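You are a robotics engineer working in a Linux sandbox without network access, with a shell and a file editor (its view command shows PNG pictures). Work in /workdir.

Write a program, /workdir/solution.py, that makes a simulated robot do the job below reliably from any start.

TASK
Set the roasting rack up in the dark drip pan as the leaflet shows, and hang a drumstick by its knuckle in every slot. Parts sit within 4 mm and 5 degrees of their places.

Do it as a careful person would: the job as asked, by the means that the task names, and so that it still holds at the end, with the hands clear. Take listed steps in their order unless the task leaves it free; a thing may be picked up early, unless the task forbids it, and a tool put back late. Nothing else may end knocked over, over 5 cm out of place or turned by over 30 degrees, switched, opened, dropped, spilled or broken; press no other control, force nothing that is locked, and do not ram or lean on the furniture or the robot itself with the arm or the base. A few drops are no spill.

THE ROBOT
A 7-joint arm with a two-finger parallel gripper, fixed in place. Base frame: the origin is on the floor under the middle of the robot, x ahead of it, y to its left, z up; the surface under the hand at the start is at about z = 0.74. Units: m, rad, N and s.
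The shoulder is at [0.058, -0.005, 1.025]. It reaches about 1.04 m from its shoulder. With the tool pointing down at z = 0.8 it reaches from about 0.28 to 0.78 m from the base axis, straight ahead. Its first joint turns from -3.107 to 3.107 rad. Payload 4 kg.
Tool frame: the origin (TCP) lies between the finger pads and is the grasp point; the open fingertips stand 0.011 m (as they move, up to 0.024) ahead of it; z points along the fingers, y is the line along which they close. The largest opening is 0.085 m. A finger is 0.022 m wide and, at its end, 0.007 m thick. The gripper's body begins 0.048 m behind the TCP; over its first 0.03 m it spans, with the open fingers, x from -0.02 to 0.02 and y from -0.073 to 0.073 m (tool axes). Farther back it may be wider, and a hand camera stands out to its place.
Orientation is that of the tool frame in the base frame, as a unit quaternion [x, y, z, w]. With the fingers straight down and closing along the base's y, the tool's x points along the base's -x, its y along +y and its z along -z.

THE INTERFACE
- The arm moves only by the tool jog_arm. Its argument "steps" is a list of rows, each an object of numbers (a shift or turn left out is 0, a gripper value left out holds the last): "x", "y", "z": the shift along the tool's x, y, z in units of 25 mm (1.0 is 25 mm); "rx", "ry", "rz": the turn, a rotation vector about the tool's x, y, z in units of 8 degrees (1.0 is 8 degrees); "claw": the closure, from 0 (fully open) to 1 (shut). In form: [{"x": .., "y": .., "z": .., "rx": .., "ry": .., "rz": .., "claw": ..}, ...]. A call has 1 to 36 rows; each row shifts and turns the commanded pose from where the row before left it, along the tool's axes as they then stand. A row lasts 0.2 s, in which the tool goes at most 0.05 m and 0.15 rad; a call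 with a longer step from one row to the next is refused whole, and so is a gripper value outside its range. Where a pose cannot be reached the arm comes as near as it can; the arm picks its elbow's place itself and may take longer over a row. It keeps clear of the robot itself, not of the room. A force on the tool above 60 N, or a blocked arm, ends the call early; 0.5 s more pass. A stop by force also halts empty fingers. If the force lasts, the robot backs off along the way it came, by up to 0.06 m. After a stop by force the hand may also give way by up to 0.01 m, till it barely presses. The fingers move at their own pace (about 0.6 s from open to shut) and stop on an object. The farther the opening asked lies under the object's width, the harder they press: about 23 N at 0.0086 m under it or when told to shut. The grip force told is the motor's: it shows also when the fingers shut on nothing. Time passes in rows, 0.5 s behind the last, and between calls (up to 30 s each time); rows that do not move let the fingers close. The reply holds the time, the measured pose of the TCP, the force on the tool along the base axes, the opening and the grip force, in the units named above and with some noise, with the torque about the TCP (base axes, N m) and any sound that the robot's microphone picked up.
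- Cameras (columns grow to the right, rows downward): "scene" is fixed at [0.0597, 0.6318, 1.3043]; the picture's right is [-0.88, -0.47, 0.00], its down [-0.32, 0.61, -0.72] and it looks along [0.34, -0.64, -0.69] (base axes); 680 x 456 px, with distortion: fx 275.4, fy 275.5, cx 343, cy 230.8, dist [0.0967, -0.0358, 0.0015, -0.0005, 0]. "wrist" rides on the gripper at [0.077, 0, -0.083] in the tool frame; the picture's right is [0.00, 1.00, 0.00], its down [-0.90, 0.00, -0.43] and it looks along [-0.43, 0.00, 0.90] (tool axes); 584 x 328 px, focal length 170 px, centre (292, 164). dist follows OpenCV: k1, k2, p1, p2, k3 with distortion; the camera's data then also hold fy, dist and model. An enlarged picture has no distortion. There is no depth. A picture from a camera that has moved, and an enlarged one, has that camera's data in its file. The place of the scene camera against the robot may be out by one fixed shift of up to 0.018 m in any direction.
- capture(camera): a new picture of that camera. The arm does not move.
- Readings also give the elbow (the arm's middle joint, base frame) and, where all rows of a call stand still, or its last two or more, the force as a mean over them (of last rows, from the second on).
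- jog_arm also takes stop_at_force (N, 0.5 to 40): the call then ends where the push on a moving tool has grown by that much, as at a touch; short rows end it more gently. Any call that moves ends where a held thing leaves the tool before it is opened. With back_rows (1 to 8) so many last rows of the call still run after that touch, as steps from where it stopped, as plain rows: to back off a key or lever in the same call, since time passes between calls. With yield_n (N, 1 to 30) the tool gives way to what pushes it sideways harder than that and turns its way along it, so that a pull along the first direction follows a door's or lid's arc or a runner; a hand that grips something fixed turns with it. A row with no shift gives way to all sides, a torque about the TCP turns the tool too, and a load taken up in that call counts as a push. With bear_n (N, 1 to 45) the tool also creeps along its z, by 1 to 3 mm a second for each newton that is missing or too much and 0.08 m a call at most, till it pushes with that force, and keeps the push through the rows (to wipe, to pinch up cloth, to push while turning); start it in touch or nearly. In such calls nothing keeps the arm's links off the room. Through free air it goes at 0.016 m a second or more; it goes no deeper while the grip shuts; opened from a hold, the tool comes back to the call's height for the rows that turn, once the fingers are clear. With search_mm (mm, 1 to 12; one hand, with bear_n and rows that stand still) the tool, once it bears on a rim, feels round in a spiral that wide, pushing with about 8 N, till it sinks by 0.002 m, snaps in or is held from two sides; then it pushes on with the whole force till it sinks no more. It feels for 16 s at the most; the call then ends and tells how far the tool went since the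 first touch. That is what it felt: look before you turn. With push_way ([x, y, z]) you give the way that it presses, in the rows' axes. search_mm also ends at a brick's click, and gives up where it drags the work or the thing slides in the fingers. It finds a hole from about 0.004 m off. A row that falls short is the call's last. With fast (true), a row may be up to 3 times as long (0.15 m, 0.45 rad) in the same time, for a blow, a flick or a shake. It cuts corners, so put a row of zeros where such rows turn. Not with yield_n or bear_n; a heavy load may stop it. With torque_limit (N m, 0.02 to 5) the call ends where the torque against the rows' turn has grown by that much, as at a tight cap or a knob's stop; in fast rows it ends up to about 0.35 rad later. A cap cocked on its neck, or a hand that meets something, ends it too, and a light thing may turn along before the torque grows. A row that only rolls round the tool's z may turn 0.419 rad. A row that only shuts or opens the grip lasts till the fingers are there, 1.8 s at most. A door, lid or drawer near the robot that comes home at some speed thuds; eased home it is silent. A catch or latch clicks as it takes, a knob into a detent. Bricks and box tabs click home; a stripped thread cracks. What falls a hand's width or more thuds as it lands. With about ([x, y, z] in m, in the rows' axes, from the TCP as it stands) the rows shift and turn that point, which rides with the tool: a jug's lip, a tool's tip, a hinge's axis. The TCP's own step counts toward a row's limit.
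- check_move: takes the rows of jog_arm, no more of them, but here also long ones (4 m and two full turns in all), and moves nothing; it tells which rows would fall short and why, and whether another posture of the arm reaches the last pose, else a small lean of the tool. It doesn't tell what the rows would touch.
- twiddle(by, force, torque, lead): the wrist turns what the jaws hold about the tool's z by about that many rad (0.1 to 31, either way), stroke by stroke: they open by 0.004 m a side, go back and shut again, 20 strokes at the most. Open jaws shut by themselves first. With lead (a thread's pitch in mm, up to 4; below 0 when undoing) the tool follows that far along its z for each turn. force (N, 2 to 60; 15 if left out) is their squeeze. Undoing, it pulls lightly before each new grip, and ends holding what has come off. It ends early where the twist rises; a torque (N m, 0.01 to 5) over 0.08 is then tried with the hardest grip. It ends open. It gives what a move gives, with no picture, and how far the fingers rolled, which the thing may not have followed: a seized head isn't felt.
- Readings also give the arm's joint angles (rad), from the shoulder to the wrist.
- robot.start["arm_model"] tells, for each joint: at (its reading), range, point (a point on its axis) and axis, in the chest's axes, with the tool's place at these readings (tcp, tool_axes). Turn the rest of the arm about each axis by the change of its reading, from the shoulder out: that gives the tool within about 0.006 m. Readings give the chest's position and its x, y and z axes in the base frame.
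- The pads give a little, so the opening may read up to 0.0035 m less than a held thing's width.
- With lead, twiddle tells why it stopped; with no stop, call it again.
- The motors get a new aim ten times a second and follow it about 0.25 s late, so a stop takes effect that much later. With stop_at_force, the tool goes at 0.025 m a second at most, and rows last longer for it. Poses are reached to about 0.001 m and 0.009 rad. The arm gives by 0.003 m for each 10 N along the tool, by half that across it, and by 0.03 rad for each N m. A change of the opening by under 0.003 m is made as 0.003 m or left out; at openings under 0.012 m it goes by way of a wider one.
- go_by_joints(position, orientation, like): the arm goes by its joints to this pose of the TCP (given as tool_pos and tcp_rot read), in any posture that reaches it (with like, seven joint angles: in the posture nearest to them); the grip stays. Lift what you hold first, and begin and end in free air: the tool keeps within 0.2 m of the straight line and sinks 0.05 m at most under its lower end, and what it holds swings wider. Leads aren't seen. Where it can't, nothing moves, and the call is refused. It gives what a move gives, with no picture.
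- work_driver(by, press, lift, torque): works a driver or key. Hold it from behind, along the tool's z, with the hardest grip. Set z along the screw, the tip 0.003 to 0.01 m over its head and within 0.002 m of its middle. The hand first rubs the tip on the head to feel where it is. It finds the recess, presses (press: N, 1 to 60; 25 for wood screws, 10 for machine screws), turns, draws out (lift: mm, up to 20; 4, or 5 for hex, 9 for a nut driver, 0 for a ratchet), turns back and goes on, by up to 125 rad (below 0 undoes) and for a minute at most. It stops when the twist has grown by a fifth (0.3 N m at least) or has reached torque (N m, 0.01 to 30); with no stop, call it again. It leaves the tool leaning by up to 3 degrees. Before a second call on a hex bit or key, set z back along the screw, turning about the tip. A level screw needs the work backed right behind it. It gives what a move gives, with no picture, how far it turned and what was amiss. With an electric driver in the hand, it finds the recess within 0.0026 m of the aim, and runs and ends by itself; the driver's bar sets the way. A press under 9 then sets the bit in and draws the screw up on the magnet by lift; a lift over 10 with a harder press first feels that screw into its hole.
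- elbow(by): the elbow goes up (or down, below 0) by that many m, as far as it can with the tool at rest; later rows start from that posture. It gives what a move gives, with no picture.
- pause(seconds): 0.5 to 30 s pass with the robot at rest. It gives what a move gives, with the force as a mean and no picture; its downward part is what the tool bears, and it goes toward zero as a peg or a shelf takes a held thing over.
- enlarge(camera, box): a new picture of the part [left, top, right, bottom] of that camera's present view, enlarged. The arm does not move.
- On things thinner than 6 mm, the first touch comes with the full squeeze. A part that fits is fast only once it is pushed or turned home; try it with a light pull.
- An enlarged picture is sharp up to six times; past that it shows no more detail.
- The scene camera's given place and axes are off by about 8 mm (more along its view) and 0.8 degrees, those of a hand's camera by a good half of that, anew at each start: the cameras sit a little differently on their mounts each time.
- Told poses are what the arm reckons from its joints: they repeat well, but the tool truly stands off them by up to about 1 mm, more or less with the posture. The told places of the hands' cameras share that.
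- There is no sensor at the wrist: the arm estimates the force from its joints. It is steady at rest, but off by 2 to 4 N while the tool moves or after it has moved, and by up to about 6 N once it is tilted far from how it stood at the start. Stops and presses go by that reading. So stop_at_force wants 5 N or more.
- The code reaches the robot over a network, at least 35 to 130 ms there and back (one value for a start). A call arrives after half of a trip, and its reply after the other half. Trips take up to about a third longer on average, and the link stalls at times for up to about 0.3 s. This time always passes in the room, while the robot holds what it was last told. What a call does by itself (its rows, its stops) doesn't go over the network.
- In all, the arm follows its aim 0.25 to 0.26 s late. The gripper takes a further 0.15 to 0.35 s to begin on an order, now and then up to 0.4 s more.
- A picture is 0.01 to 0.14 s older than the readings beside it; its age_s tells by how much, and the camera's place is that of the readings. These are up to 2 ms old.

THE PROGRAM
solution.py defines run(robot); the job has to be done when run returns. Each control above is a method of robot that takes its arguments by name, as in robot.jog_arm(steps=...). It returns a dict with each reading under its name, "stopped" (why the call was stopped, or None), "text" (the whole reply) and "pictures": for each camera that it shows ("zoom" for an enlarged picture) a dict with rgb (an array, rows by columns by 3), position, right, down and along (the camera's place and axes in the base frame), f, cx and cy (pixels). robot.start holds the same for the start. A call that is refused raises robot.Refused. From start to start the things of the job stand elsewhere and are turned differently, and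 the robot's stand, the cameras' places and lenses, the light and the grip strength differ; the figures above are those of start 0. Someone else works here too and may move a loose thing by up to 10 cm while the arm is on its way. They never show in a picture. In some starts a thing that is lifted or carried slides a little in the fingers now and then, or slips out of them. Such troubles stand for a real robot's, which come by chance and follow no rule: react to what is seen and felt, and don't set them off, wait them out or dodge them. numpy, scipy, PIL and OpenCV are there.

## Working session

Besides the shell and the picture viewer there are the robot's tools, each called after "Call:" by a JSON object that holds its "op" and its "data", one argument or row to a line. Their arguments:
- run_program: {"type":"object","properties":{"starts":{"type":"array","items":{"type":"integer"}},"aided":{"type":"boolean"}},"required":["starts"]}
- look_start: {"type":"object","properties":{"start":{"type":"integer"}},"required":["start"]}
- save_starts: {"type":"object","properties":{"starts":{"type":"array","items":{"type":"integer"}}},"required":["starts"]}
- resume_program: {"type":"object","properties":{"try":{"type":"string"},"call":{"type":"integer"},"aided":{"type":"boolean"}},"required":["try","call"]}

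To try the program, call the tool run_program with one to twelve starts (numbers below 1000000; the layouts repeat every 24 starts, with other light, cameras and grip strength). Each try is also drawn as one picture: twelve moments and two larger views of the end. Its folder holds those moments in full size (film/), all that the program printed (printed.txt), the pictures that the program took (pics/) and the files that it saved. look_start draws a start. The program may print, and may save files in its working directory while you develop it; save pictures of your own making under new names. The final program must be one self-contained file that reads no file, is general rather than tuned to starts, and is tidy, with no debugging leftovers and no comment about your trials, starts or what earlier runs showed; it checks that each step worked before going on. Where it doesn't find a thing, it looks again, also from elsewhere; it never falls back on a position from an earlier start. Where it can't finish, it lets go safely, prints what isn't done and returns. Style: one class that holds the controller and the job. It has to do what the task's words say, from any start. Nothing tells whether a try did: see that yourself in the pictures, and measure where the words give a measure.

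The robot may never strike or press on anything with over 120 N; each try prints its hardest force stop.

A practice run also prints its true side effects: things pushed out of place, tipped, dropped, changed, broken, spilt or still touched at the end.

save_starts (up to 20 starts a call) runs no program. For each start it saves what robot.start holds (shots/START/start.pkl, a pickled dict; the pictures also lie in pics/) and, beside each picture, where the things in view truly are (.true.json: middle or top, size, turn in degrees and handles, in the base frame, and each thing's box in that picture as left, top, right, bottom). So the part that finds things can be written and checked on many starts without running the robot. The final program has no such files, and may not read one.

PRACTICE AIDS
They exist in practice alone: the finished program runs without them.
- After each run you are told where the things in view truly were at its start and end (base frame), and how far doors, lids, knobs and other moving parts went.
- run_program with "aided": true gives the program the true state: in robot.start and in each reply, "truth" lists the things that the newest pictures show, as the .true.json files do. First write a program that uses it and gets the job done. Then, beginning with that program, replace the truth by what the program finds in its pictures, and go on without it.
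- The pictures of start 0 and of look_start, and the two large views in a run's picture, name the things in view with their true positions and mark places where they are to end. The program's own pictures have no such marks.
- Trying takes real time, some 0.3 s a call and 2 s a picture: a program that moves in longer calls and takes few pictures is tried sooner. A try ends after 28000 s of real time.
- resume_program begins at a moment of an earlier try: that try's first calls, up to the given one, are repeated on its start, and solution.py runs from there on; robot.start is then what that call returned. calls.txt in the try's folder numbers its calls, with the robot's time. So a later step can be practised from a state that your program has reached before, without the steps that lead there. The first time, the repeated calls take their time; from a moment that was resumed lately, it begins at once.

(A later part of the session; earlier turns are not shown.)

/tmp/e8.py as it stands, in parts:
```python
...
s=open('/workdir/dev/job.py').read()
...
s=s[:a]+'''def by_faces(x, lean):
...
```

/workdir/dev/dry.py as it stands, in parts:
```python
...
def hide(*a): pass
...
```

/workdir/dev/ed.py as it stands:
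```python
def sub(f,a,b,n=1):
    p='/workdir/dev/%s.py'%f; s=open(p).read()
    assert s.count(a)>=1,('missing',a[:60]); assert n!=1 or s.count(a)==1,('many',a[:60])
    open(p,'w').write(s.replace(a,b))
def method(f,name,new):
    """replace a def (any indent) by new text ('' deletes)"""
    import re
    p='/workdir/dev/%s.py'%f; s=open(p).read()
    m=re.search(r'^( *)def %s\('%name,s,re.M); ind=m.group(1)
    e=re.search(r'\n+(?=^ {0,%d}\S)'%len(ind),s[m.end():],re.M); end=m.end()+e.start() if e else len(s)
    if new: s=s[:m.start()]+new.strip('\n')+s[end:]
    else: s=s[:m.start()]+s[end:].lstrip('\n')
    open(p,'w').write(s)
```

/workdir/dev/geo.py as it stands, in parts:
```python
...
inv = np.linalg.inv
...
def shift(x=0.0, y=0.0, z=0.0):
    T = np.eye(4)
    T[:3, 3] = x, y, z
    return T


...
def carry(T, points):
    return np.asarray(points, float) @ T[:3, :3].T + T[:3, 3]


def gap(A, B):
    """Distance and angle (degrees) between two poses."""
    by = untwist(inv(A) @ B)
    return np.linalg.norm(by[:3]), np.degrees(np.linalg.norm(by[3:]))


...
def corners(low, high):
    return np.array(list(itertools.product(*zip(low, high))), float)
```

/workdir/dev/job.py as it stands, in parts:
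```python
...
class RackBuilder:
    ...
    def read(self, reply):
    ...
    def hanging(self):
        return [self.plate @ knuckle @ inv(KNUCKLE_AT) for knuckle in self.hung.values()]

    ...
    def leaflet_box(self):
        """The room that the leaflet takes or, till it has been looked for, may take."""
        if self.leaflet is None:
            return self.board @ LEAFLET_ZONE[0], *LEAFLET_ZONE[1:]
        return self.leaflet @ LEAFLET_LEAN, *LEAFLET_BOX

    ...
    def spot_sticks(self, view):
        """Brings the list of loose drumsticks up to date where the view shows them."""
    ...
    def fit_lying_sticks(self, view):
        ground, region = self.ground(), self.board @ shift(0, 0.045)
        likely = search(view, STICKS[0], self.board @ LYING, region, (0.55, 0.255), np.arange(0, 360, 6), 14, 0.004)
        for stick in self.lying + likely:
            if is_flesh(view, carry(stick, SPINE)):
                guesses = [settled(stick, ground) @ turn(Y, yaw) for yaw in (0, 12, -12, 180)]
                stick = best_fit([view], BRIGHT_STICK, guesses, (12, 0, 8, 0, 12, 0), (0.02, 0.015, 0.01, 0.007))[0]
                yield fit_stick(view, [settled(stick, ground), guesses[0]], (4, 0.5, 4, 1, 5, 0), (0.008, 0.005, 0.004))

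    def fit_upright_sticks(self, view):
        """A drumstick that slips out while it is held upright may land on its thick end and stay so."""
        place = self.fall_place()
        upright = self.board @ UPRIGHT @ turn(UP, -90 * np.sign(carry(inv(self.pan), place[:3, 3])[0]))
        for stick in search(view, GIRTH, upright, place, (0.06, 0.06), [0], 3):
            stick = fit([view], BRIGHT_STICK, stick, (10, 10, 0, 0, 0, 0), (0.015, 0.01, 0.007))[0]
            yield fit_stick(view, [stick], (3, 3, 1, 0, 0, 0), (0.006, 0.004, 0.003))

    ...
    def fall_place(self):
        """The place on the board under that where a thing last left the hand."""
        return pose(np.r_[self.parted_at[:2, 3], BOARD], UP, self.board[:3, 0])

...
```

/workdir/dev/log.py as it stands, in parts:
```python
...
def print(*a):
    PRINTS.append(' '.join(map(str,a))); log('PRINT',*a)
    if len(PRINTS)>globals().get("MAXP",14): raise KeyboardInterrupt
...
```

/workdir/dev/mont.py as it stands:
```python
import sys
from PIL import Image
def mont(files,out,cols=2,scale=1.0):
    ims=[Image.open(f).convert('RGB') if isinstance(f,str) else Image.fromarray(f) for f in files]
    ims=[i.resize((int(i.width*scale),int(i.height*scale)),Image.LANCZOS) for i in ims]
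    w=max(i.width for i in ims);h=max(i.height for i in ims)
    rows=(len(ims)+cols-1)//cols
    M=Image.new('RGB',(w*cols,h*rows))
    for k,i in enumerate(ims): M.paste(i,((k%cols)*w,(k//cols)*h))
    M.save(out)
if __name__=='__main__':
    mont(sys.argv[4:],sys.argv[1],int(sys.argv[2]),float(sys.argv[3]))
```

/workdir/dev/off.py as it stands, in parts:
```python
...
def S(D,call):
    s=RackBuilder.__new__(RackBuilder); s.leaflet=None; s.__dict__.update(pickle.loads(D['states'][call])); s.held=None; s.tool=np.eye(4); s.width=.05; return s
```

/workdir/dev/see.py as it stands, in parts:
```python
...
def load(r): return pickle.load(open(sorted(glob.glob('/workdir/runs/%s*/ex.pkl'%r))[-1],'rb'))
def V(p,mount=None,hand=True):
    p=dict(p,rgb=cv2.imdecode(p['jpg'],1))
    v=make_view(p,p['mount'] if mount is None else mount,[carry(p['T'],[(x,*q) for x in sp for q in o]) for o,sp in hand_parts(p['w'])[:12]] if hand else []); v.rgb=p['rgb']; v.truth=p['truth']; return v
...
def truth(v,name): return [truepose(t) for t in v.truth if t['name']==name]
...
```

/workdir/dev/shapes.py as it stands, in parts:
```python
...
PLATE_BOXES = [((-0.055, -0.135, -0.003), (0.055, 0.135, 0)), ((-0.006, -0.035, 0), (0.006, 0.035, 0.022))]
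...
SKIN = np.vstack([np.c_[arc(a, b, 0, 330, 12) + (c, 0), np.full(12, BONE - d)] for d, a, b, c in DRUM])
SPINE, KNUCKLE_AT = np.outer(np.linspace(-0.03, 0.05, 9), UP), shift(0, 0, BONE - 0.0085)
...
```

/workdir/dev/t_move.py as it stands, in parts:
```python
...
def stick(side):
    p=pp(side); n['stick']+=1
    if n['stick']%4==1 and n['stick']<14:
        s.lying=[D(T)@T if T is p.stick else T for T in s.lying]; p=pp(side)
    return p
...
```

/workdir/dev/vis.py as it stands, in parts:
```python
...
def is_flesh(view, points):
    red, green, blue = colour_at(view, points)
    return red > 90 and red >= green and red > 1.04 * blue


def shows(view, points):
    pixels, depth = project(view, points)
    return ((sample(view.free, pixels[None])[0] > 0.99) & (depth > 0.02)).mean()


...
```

View /workdir/m1.png

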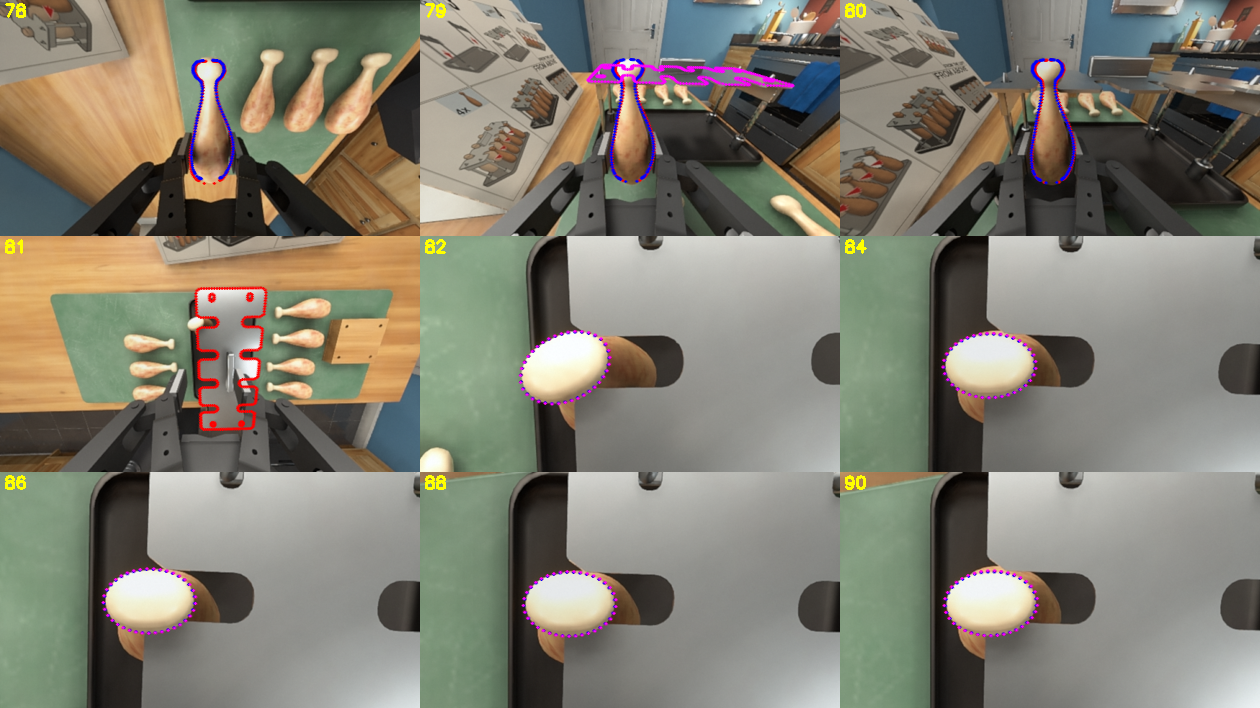

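```bash
cd /workdir; tail -22 runs/049_start148/log.txt | cut -c1-170; grep -h "pinch w" runs/048*/log.txt | head -8; cat dev/off.py; cat > /tmp/u.py <<'E'
exec(open('/workdir/dev/see.py').read().split("if __name__")[0])
from mont import mont
ims=[]
for r,ks in (('049_start148',(-2,-1)),('049_start149',(-2,-1))):
    D=load(r)
    for k in ks:
        v=V(D['pics'][k]); ims.append(v.rgb); print(r,k,[(np.round(t['centre'],3).tolist(),t.get('tilt')) for t in v.truth if t['name']=='chicken drumstick'])
mont(ims,'/workdir/m1.png',2,1)
E
python /tmp/u.py
```

```text
    fit 25 RIM check_plate 0.93 [-0.3  0.1 -0.1  0.   0.   0.5] 
    plate off [ 0.9  0.9  0.4  0.1 -0.   0. ]
hang [-1.0, 0.084] t=166 call=87
    pick [-204.  113.   20.] handy lean 11 spare 8.8
    sticks 26 8 true 8 [1, 1, 1, 0, 0, 1, 0, 1]
    took w 43.2 F 19.5
    fit 27 STICK measure_stick 0.93 [-0.2 -0.8 -0.5  0.8 -0.4  0.5] 
    inhand [-0.  -1.3 -0.  -3.3 -0.   0.5]
    plan tilt 13 roll -9 m 0.39
    fit 28 STICK measure_stick 0.96 [-1.1 -0.6 -0.2 -0.8  1.2  0.2] 
    inhand [-0.3 -0.8  0.7 -4.5  0.3  0.6]
    fit 28 PLATE best_near 0.92 [-0.8 -0.5 -0.2  0.   0.   0.6] 
    plan tilt 13 roll -9 m 0.39
PRINT Trouble with stick: INJECT upright
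recover [] t=202 call=105
    CLEAR -7.3 ()
    fit 29 PLATE best_near 0.95 [ 0.2 -0.6 -0.1  0.   0.   0.5] 
    knuckles
hang [-1.0, 0.084] t=222 call=122
    sticks 38 8 true 8 [1, 1, 1, 4, 0, 1, 0, 1]
    pick [-127.   88.   42.] belly lean 60 spare 14.0
END t=241 calls=127 pics=40 real=439 cpu=24
    pinch w 21.1 F 22.0
    pinch w 21.1 F 20.8
    pinch w 21.5 F 22.0
    pinch w 21.5 F 21.8
    pinch w 21.1 F 23.5
    pinch w 21.5 F 22.1
    pinch w 21.5 F 21.8
    pinch w 21.5 F 23.7
# offline: exec this; S(run, call) gives a RackBuilder with that saved state
__name__='x'; exec(open('/workdir/dev/see.py').read()); exec(open('/workdir/dev/job.py').read())
def S(D,call):
    s=RackBuilder.__new__(RackBuilder); s.leaflet=None; s.__dict__.update(pickle.loads(D['states'][call])); s.held=None; s.tool=np.eye(4); s.width=.05; return s
049_start148 -2 [([0.346, 0.251, 0.77], 96), ([0.402, 0.299, 0.77], 96), ([0.448, 0.342, 0.77], 96), ([0.538, 0.346, 0.813], 0), ([0.62, -0.026, 0.77], 96), ([0.664, 0.028, 0.77], 96), ([0.725, 0.078, 0.77], 96), ([0.775, 0.128, 0.77], 96)]
049_start148 -1 [([0.346, 0.251, 0.77], 96), ([0.402, 0.299, 0.77], 96), ([0.448, 0.342, 0.77], 96), ([0.538, 0.346, 0.813], 0), ([0.62, -0.026, 0.77], 96), ([0.664, 0.028, 0.77], 96), ([0.725, 0.078, 0.77], 96), ([0.775, 0.128, 0.77], 96)]
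049_start149 -2 [([0.309, 0.302, 0.77], 96), ([0.365, 0.349, 0.77], 96), ([0.423, 0.41, 0.77], 96), ([0.601, 0.294, 0.834], 6), ([0.582, 0.023, 0.77], 96), ([0.685, 0.169, 0.778], 81), ([0.689, -0.045, 0.77], 96), ([0.465, 0.457, 0.77], 96)]
049_start149 -1 [([0.309, 0.302, 0.77], 96), ([0.365, 0.349, 0.77], 96), ([0.423, 0.41, 0.77], 96), ([0.601, 0.294, 0.834], 6), ([0.582, 0.023, 0.77], 96), ([0.685, 0.169, 0.778], 81), ([0.689, -0.045, 0.77], 96), ([0.465, 0.457, 0.77], 96)]
```

View /workdir/m1.png

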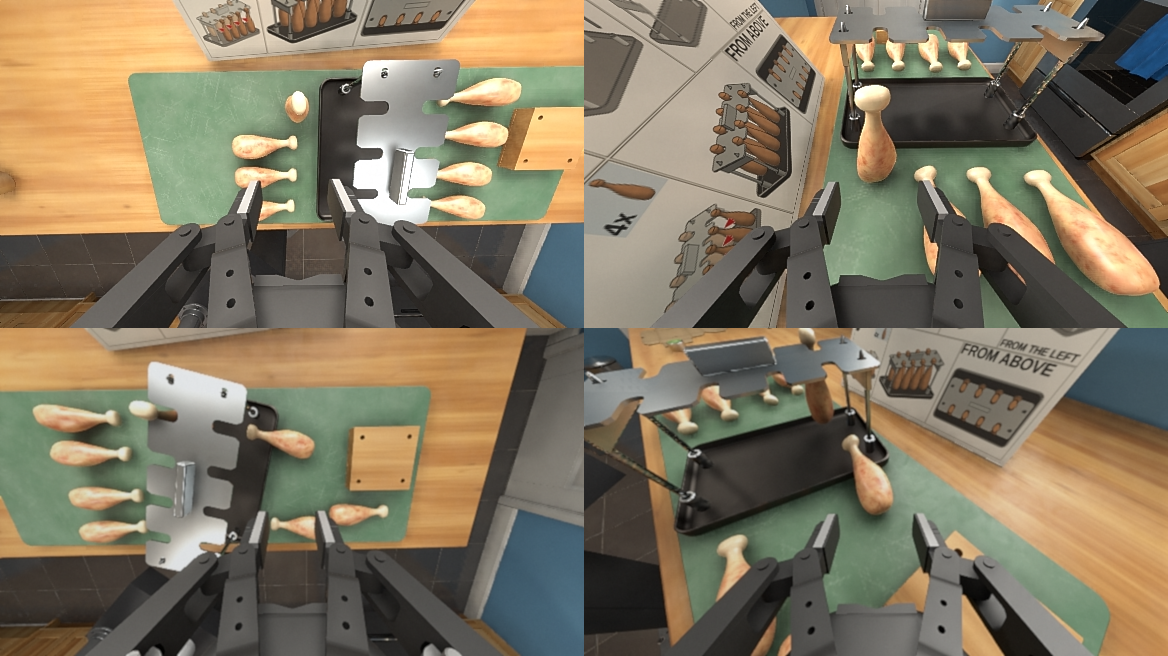

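```bash
cd /workdir; cat dev/vis.py; cat dev/shapes.py | sed -n 60,173p
```

```text
# ---------------------------------------------------------------- seeing
MM_DEGREES = np.repeat([0.001, np.pi / 180], 3)
REACHES = (0.008, 0.005, 0.003, 0.002, 0.0015)
WIDE_REACHES = (0.014, 0.01, 0.006, 0.003, 0.002)


def project(view, points):
    """Pixels and depths of points."""
    q = carry(inv(view.pose), points)
    depth = np.maximum(q[..., 2], 0.005)
    x, y = q[..., 0] / depth, q[..., 1] / depth
    if view.dist is not None:
        k1, k2, p1, p2 = view.dist[:4]
        r = np.minimum(x * x + y * y, 2.5)
        gain = 1 + k1 * r + k2 * r * r
        x, y = x * gain + 2 * p1 * x * y + p2 * (r + 2 * x * x), y * gain + 2 * p2 * x * y + p1 * (r + 2 * y * y)
    return np.stack([x, y], -1) * view.f + view.centre, depth


def sample(image, pixels):
    return cv2.remap(image, pixels.astype(np.float32), None, cv2.INTER_LINEAR)


def make_view(picture, mount=np.eye(4), cover=()):
    """A picture with its camera's pose and the mask of what the convex point sets of cover leave free."""
    told = shift(*picture["position"])
    told[:3, :3] = Rotation.from_matrix(np.column_stack([picture[k] for k in ("right", "down", "along")])).as_matrix()
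    image = cv2.GaussianBlur(np.float32(picture["rgb"]), (0, 0), 0.8)
    view = SimpleNamespace(told=told, pose=told @ mount, image=image, f=picture["f"], dist=picture.get("dist"),
                           centre=np.array([picture["cx"], picture["cy"]]) - 0.5, free=np.zeros(image.shape[:2], np.float32))
    view.free[2:-2, 2:-2] = 1
    hide(view, cover)
    return view


def hide(view, cover):
    for points in cover:
        hull = cv2.convexHull(np.int32(project(view, points)[0]))
        cv2.fillConvexPoly(view.free, hull, 0)
        cv2.polylines(view.free, [hull], True, 0, 3 + int(view.f / 60))


def edges(view, thing, T, reach):
    """For each visible point of a shape's outline at T: the best edge within reach (m) across the outline."""
    points, along = thing.outline(carry(inv(T), view.pose[:3, 3]))
    if not len(points):
        return None
    pixels, depth = project(view, carry(T, points))
    seen = (sample(view.free, pixels[None])[0] > 0.99) & (depth > 0.02)
    points, pixels, depth = points[seen], pixels[seen], depth[seen]
    if not len(points):
        return None
    along = unit(project(view, carry(T, points + 1e-4 * along[seen]))[0] - pixels)
    out = along[:, ::-1] * (-1, 1)
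    reach = np.maximum(reach * view.f / depth, 1.5)[:, None]
    steps = np.arange(-int(reach.max()) - 3, int(reach.max()) + 4)
    lines = pixels[:, None] + steps[:, None] * out[:, None]
    colours = sum(sample(view.image, lines + k * along[:, None]) for k in (-2, -1, 0, 1, 2)) / 5
    change = colours[:, :-2] - colours[:, 2:]
    strength = np.linalg.norm(change, axis=2) if thing.tint is None else np.maximum(change @ thing.tint, 0)
    before, middle, after = strength[:, :-2], strength[:, 1:-1], strength[:, 2:]
    steps = steps[2:-2]
    peaks = (middle >= before) & (middle > after) & (np.abs(steps) <= reach) & (sample(view.free, lines[:, 2:-2]) > 0.99)
    worth = peaks * middle * np.exp(-(steps / reach) ** 2)
    best = np.arange(len(points)), worth.argmax(1)
    offset = steps[best[1]] + (after - before)[best] / np.maximum(2 * (2 * middle - before - after)[best], 1e-6) * peaks[best]
    weight = np.clip(peaks[best] * middle[best] / (0.06 * (colours[:, 2:-2][best].mean(1) + 40)) - 0.4, 0, 1)
    return SimpleNamespace(view=view, points=points, out=out, goal=(pixels * out).sum(1) + offset, offset=offset,
                           weight=weight, per_metre=view.f / depth)


def fit(views, thing, T, spread, reaches=REACHES):
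    """Moves T till the shape's outline lies on the pictures' edges. Gives the pose and the share of the outline that does.

    spread tells how far T may be out: three shifts (mm) and three turns (degrees) in its own axes.
    """
    spread = spread * MM_DEGREES
    by = np.zeros(6)
    for reach in reaches:
        found = [e for e in (edges(view, thing, T @ twist(by * spread), reach) for view in views) if e]
        if sum(len(e.points) for e in found) < 8:
            return T, 0.0
        weight = np.concatenate([e.weight for e in found])
        scale = np.concatenate([np.maximum(reach * e.per_metre / 4, 0.6) for e in found])

        def misses(by):
            at = T @ twist(by * spread)
            return np.concatenate([(project(e.view, carry(at, e.points))[0] * e.out).sum(1) - e.goal for e in found]) / scale

        miss = misses(by)
        slope = np.column_stack([(misses(by + 0.01 * d) - miss) / 0.01 for d in np.eye(6)])
        step = np.zeros(6)
        for _ in range(4):
            weighed = slope.T * weight / (1 + (miss + slope @ step) ** 2) * min(1, 25 / len(miss))
            step = -np.linalg.solve(weighed @ slope + np.eye(6), weighed @ miss + by)
        by += step
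    return T @ twist(by * spread), (weight * (np.abs(misses(by)) < 1.6)).mean()


def search(view, thing, T, region, half, yaws, count=4, cell=0.003):
    """Likely poses of a shape that lies like T, only elsewhere within half (x, y) of region and turned by one of yaws."""
    points, along = thing.outline(carry(inv(T), T[:3, 3] + UP))
    points, along = carry(T, points) - T[:3, 3], along @ T[:3, :3].T
    radius = int(np.abs(points[:, :2]).max() * 1.15 / cell) + 3
    x, y = (cell * np.arange(-int(h / cell) - radius, int(h / cell) + radius + 1) for h in half)
    grid = carry(region, np.dstack([*np.meshgrid(x, y), np.zeros((len(y), len(x)))]))
    grid[..., 2] = T[2, 3] + points[:, 2].mean()
    pixels, depth = project(view, grid)
    blur = max(0.4 * cell * view.f / np.median(depth), 0.3)
    top = np.log(sample(cv2.GaussianBlur(view.image, (0, 0), blur), pixels) + 40)
    change = (cv2.Sobel(top, -1, 1, 0) + 1j * cv2.Sobel(top, -1, 0, 1)) / 4
    field = (change ** 2).sum(2)
    field = field / (np.abs(field) + 0.015) * (cv2.erode(sample(view.free, pixels), np.ones((3, 3))) > 0.99)
    field = cv2.GaussianBlur(np.float32(np.dstack([field.real, field.imag])), (0, 0), 0.7)
    scores = []
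    for yaw in yaws:
        R = (inv(region) @ turn(UP, yaw))[:2, :3]
        spots, way = np.rint(points @ R.T / cell).astype(int) + radius, unit(along @ R.T) @ (1, 1j)
        stencil = np.zeros((2 * radius + 1,) * 2 + (2,), np.float32)
        np.add.at(stencil, (spots[:, 1], spots[:, 0]), -np.c_[(way ** 2).real, (way ** 2).imag] / len(spots))
        scores.append(cv2.matchTemplate(field, stencil, cv2.TM_CCORR))
    best, which = np.max(scores, 0), np.argmax(scores, 0)
    poses = []
    for _ in range(count):
        row, column = np.unravel_index(best.argmax(), best.shape)
        place = np.r_[grid[row + radius, column + radius, :2], T[2, 3]]
        poses.append(shift(*place) @ turn(UP, yaws[which[row, column]]) @ moved(T, -T[:3, 3]))
        cv2.circle(best, (int(column), int(row)), int(0.025 / cell), -1, -1)
    return poses


def best_fit(views, thing, guesses, spread, reaches=REACHES):
    """The fit, of those from several guesses, that puts the most of the outline on edges."""
    def worth(found):
        visible = [edges(view, thing, found[0], reaches[-1]) for view in views]
        return found[1] * sum(len(e.points) for e in visible if e) ** 0.5

    return max((fit(views, thing, T, spread, reaches) for T in guesses), key=worth)


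def around(*poses):
    """These poses and their neighbours: guesses that keep a fit from settling on some stronger edge beside the right one."""
    return [T @ shift(x, y) for T in poses for x in (0, -0.004, 0.004) for y in (0, -0.004, 0.004, -0.008, 0.008)]


def tilted(T, centre, about_x, about_y):
    """Poses like T, tilted about a point in its own axes by these degrees, round two level axes."""
    level = pose(carry(T, centre), UP, T[:3, 0])
    return [level @ turn(X, a) @ turn(Y, b) @ inv(level) @ T for a, b in itertools.product(about_x, about_y)]


def fit_stick(view, guesses, spread, reaches):
    """The best fit of a drumstick, whichever of its sides is up."""
    stick = best_fit([view], STICKS[0], guesses, spread, reaches)[0]
    return max((fit([view], thing, stick, spread, reaches) for thing in STICKS), key=lambda found: found[1])


def colour_at(view, points):
    """The middling colour at the points that the view shows, or black."""
    pixels = project(view, points)[0][None]
    seen = sample(view.free, pixels) > 0.99
    return np.median(sample(view.image, pixels)[seen], axis=0) if seen.any() else np.zeros(3)


def is_flesh(view, points):
    red, green, blue = colour_at(view, points)
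    return red > 90 and red >= green and red > 1.04 * blue


def shows(view, points):
    pixels, depth = project(view, points)
    return ((sample(view.free, pixels[None])[0] > 0.99) & (depth > 0.02)).mean()


def find_socket(view, T, reach):
    """The pixel of the middle of a socket's bright ring within reach (mm) of T, or None."""
    border = int(2 * reach)
    x, y = np.meshgrid(*2 * [np.arange(-20 - border, 21 + border) * 0.0005])
    pixels = project(view, carry(T, np.dstack([x, y, 0 * x])))[0]
    radius = np.hypot(x, y)[border:-border, border:-border]
    ring = np.float32((radius > 0.0045) & (radius < 0.008))
    match = cv2.matchTemplate(np.log(sample(view.image, pixels).mean(2) + 40), ring, cv2.TM_CCOEFF_NORMED)
    _, score, _, (column, row) = cv2.minMaxLoc(match)
    free = sample(view.free, pixels)[row:row + 41, column:column + 41].min() > 0.99
    return pixels[row + 20, column + 20] if free and score > 0.4 else None


def fit_pan(views, guess, loose=0.0):
    """The pan's pose by its sockets, the change of the camera's mount (if that is loose), and how many sockets agree."""
    marks = []
    for view in views:
        rim, score = fit([view], RIM, guess, (8, 8, 8 * loose, 0, 0, 2), WIDE_REACHES)
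        pixels = [find_socket(view, rim @ shift(*socket), 6 + 5 * loose) if score > 0.4 else None for socket in SOCKETS]
        marks += [(view, socket, pixel) for socket, pixel in zip(SOCKETS, pixels) if pixel is not None]
    if len(marks) < 2:
        return guess, np.eye(4), 0
    spread = np.r_[np.array((5, 5, 5, 0.6, 0.6, 0.6)) * loose, 50, 50, loose, 0, 0, 10] * np.tile(MM_DEGREES, 2)

    def poses(by):
        return guess @ twist((by * spread)[6:]), twist((by * spread)[:6])

    def misses(by):
        """In units of half a millimetre."""
        pan, mount = poses(by)
        out = []
        for view, socket, pixel in marks:
            at, depth = project(view, carry(view.pose @ inv(view.pose @ mount) @ pan, socket))
            out += list((at - pixel) * depth / view.f / 0.0005)
        return np.r_[out, by]

    found = least_squares(misses, np.zeros(12), loss="soft_l1")
    return *poses(found.x), (np.linalg.norm(found.fun[:-12].reshape(-1, 2), axis=1) < 5).sum()

TOP_BOXES = [((-0.44, -0.16, -0.1), (0.44, 0.16, 0)), ((-1, -0.3, -0.1), (1, 1, -0.012))]
LEAFLET_ZONE = shift(0, 0.176) @ turn(X, -17), (-0.32, 0, 0), (0.32, 0.2, 0.27)

# The leaflet's origin is in the middle of its lower edge, from which its face leans back.
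LEAFLET_LEAN, LEAFLET_BOX = turn(X, -20), ((-0.23, -0.008, 0), (0.23, 0.2, 0.29))
LEAFLET = shape(trace(carry(LEAFLET_LEAN, [(-0.21, 0, 0.1), (-0.21, 0, 0), (0.21, 0, 0), (0.21, 0, 0.1)]), 0.008), tint=(-0.5, 0, 1.2))

# The stand's origin is in the middle of its top, a frame's between its feet.
STAND_BOX = ((-0.0575, -0.0575, -0.03), (0.0575, 0.0575, 0))
STAND_HOLES = joined(*(oval(0.004, 0.004, 0.004, (x, y, 0), 0.003) for x in (-0.042, 0.042) for y in (-0.04, 0.04)))
STAND = shape(lambda eye: joined(*box_edges(*STAND_BOX, eye, 0.005), STAND_HOLES))
FRAME_BOXES = [((-0.049, -0.0035, 0.097), (0.049, 0.0035, 0.133)),
               ((-0.045, -0.003, 0), (-0.039, 0.003, 0.097)), ((0.039, -0.003, 0), (0.045, 0.003, 0.097))]


def rod_sides(eye, x, radius, low, high):
    """The sides of a pair of upright rods at x and -x."""
    feet = [(a * x, 0, 0) + b * radius * unit(np.cross(UP, eye - (a * x, 0, 0))) for a in (-1, 1) for b in (-1, 1)]
    return [trace([foot + low * UP, foot + high * UP], 0.003) for foot in feet]


def frame_outline(eye, sunk):
    """The bar, the pins, and the legs but for the length that is sunk in holes."""
    bar = box_edges((-0.048, -0.0031, 0.099), (0.048, 0.0031, 0.1212), eye, 0.003)
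    return joined(*bar, *rod_sides(eye, 0.042, 0.003, sunk, 0.092), *rod_sides(eye, 0.03, 0.002, 0.124, 0.129))


def feet_outline(eye):
    tip = np.c_[arc(0.003, 0.003, -70, 70), np.zeros(9)]
    tips = [trace(carry(pose(foot, eye - foot, -UP), tip), 0.0006) for foot in ((-0.042, 0, 0.003), (0.042, 0, 0.003))]
    return joined(*tips, *rod_sides(eye, 0.042, 0.003, 0.003, 0.022))


FRAME, BARE_FRAME = shape(lambda eye: frame_outline(eye, 0.03)), shape(lambda eye: frame_outline(eye, 0.003))
FRAME_FEET = shape(feet_outline)
FRAME_MIDDLE = (0, 0, 0.08)
FRAME_BODY = np.vstack([np.linspace(*corners(*box).reshape(4, 2, 3).swapaxes(0, 1), 4).reshape(-1, 3) for box in FRAME_BOXES])
FRAME_END = shape(joined(trace(arc(0.003, 0.003, 105, 255) - (0.042, 0), 0.0006),
                         *(trace([(-0.042, y, 0.002), (-0.042, y, 0.022)], 0.005) for y in (-0.003, 0.003)),
                         *(trace([(-0.0485, -0.002, z), (-0.0485, 0.002, z)], 0.0006) for z in (0.099, 0.122))))

# The plate's origin is in the middle of its upper face.
SLOTS = (0.084, 0.028, -0.028, -0.084)
PLATE_BOXES = [((-0.055, -0.135, -0.003), (0.055, 0.135, 0)), ((-0.006, -0.035, 0), (0.006, 0.035, 0.022))]


def plate_edge(side):
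    line = [(0, -0.135), *(arc(0.008, 0.008, -90, 0) + (0.047, -0.127))]
    for y in sorted(SLOTS):
        line += [(0.055, y - 0.012), (0.049, y - 0.008), *(arc(0.008, 0.008, 270, 90) + (0.028, y)),
                 (0.049, y + 0.008), (0.055, y + 0.012)]
    return trace(side * np.array([*line, *(arc(0.008, 0.008, 0, 90) + (0.047, 0.127)), (0, 0.135)]))


PLATE = shape(joined(plate_edge(1), plate_edge(-1),
                     *(oval(0.0036, 0.0052, 0.003, (x, y, 0), 0.003) for x in (-0.03, 0.03) for y in (-0.122, 0.122))))

# A drumstick's origin is in its belly, with z toward the knuckle, whose top lies BONE away.
# Its profile: distance from that top, half width (x), half thickness (y), bend of the middle line (x).
BONE = 0.081
DRUM = np.array([(0, 1, 4, 8.5, 13, 17, 23, 34, 42, 51, 59, 68, 77, 85, 93, 101, 108, 114, 120, 123),
                 (4, 9.6, 12.7, 13.5, 11.3, 6.9, 5.9, 7.5, 10, 13.2, 15.9, 18.5, 20.9, 22.3, 22.6, 22.1, 20.9, 18.8, 14.5, 5),
                 (3, 7.3, 9.4, 10, 9.2, 6.4, 5.8, 7, 9.2, 12.1, 15.2, 17.9, 19.5, 20.1, 20.1, 19.8, 19, 17.2, 12.5, 4.5),
                 (0, 0, 0, 0, 0, 0, 0, 0, -0.3, -0.9, -1.7, -2.4, -2.4, -1.9, -1.2, -0.4, 0.6, 1.1, 1.1, 1.1)]).T / 1000
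DRUM_RINGS, DRUM_SLOPES = trace(DRUM[:, :2], 0.0003)
SKIN = np.vstack([np.c_[arc(a, b, 0, 330, 12) + (c, 0), np.full(12, BONE - d)] for d, a, b, c in DRUM])
SPINE, KNUCKLE_AT = np.outer(np.linspace(-0.03, 0.05, 9), UP), shift(0, 0, BONE - 0.0085)
LYING, UPRIGHT = shift(0, 0, 0.02) @ turn(X, 96), shift(0, 0, DRUM[-1, 0] - BONE)
GIRTH = shape(oval(0.0215, 0.0215, 0.0215, (0, 0, 0), 0.003))


def stick_outline(eye):
    d, a = DRUM_RINGS[:, :2].T
    b, c = (np.interp(d, DRUM[:, 0], DRUM[:, k]) for k in (2, 3))
    flare = DRUM_SLOPES[:, 1] / DRUM_SLOPES[:, 0] / a
    facing = (c - eye[0]) / a - 1j * eye[1] / b
    cosine = (flare * (d + eye[2] - BONE) - 1) / np.abs(facing)
    angle = np.angle(facing) + np.outer((1, -1), np.arccos(np.clip(cosine, -1, 1)))
    points = np.stack(np.broadcast_arrays(c + a * np.cos(angle), b * np.sin(angle), BONE - d), -1)
    normals = np.stack(np.broadcast_arrays(np.cos(angle) / a, np.sin(angle) / b, flare), -1)
    points, normals = (v[:, np.abs(cosine) < 1].reshape(-1, 3) for v in (points, normals))
    spacing = np.interp(points[1:, 2], (-0.035, -0.025, 0.055, 0.065), (0.0012, 0.003, 0.003, 0.001))
    run = np.cumsum(np.linalg.norm(np.diff(points, axis=0), axis=1) / spacing)
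    kept = np.unique(run.astype(int), return_index=True)[1] + 1
    return points[kept], unit(np.cross(eye - points, normals))[kept]


def knuckle_shape(*radii):
    ring = np.c_[arc(1, 1, 0, 360, 37), np.zeros(37)]
    return shape(lambda eye: trace(carry(pose((0, 0, 0), eye / radii, X), ring) * radii, 0.002), tint=(-0.3, 1.4, 0.5))


def rolled_stick(degrees, tint=None):
    T = turn(UP, degrees)
    return shape(lambda eye: [carry(T, part) for part in stick_outline(carry(inv(T), eye))], tint)


def settled(stick, boxes):
    """The pose in which a drumstick at about this place comes to rest on level boxes."""
    poses = []
    for pitch in range(66, 115, 2):
        T = pose(stick[:3, 3], stick[:3, 2] * (1, 1, 0), np.cross(UP, stick[:3, 2])) @ turn(X, pitch - 90)
        rises = []
        for frame, low, high in boxes:
            q = carry(inv(frame) @ T, SKIN)
            rises.append((high[2] - q[((q[:, :2] > low[:2]) & (q[:, :2] < high[:2])).all(1), 2]).max(initial=-0.02))
        poses.append(moved(T, max(rises) * UP))
    return min(poses, key=lambda T: carry(T, 0.002 * UP)[2])


STICKS = [rolled_stick(degrees) for degrees in (0, 180, 90)]
BRIGHT_STICK = rolled_stick(0, tint=(1.2, 0, 0.2))
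KNUCKLES = [knuckle_shape(length, 0.00965, 0.0085) for length in (0.0143, 0.0137)]
```

```bash
cd /workdir; python - <<'E'
import sys; sys.path.insert(0,'/workdir/dev')
from ed import *
sub('job','''        for stick in self.lying + likely:
            if is_flesh(view, carry(stick, SPINE)):''','''        for stick in self.lying + likely:
            if stick[2, 2] < 0.9 and is_flesh(view, carry(stick, SPINE)):''')
E
cat > /tmp/u.py <<'E'
exec(open('/workdir/dev/off.py').read())
for r in ('049_start148','049_start149'):
    D=load(r); call=max(D['states']); s=S(D,call); print(r,call,sorted(D['states'])[-4:], 'parted',s.parted_at[:3,3])
    for k in (-2,-1):
        v=V(D['pics'][k])
        leaflet,*box=s.leaflet_box()
        hide(v,[carry(leaflet @ shift(0, 0.012, 0.025), corners(*box))] + [carry(T, SKIN) for T in s.hanging()]+[carry(s.plate, corners(*b)) for b in PLATE_BOXES])
        tr=truth(v,'chicken drumstick')
        for name,fits in (('up',s.fit_upright_sticks(v)),('ly',s.fit_lying_sticks(v))):
            for T,sc in fits:
                if sc>.5 and gap(T,s.fall_place())[0]<.1: print('  ',k,name,round(sc,2),carry(inv(s.pan),T[:3,3])*1e3,'zz',round(T[2,2],2),'err',min(round(gap(T,U)[0]*1e3) for U in tr),'shows',round(shows(v,carry(T,SKIN)),2),is_flesh(v,carry(T,SPINE)))
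        s.spot_sticks(V(D['pics'][k])); print('  ->',[(np.round(carry(inv(s.pan),T[:3,3])*1e3).tolist()) for T in s.lying if gap(T,s.fall_place())[0]<.1])
E
python /tmp/u.py
```

```text
Traceback (most recent call last):
  File "/tmp/u.py", line 3, in <module>
    D=load(r); call=max(D['states']); s=S(D,call); print(r,call,sorted(D['states'])[-4:], 'parted',s.parted_at[:3,3])
                                                                                                   ^^^^^^^^^^^
AttributeError: 'RackBuilder' object has no attribute 'parted_at'
```

```bash
cd /workdir; grep -n "states" dev/log.py; sed -i 's/print(r,call,sorted.*$/s.parted_at=shift(*{"8":(.538,.346,.8),"9":(.685,.169,.8)}[r[-1]]); print(r,call)/' /tmp/u.py; python /tmp/u.py
```

```text
80:        if n in('set_frame','set_plate','hang','set_knuckle','centre_plate'): s.states[s.robot.n]=pickle.dumps({k:getattr(s,k) for k in STATE})
95:    t=time.time(); s=Dev.__new__(Dev); J[0]=s; s.pics=[]; s.fits=[]; s.seen=[]; s.states={}
106:        pickle.dump(dict(pics=s.pics,fits=s.fits,states=s.states),open('ex.pkl','wb'))
049_start148 122
   -2 up 0.91 [-127.18   88.32   42.08] zz 1.0 err 5 shows 1.0 True
   -2 up 0.55 [-61.21 111.54  42.03] zz 1.0 err 68 shows 0.94 False
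  -> [[-127.0, 88.0, 42.0]]
   -1 up 0.8 [-128.59   91.97   43.1 ] zz 1.0 err 2 shows 1.0 True
   -1 ly 0.52 [-105.79   90.14   27.21] zz 0.33 err 26 shows 1.0 True
  -> [[-129.0, 92.0, 43.0]]
049_start149 476
   -2 up 0.67 [142.57  83.55  41.78] zz 1.0 err 27 shows 1.0 True
   -2 ly 0.9 [121.92  85.57  22.71] zz 0.17 err 4 shows 1.0 True
  -> [[122.0, 86.0, 23.0]]
   -1 up 0.54 [ 50.2  103.37  41.66] zz 1.0 err 78 shows 0.67 False
   -1 ly 0.98 [121.55  85.4   23.21] zz 0.17 err 4 shows 1.0 True
   -1 ly 0.98 [121.55  85.4   23.23] zz 0.17 err 4 shows 1.0 True
   -1 ly 0.95 [121.41  85.48  22.87] zz 0.17 err 4 shows 1.0 True
  -> [[122.0, 85.0, 23.0]]
```

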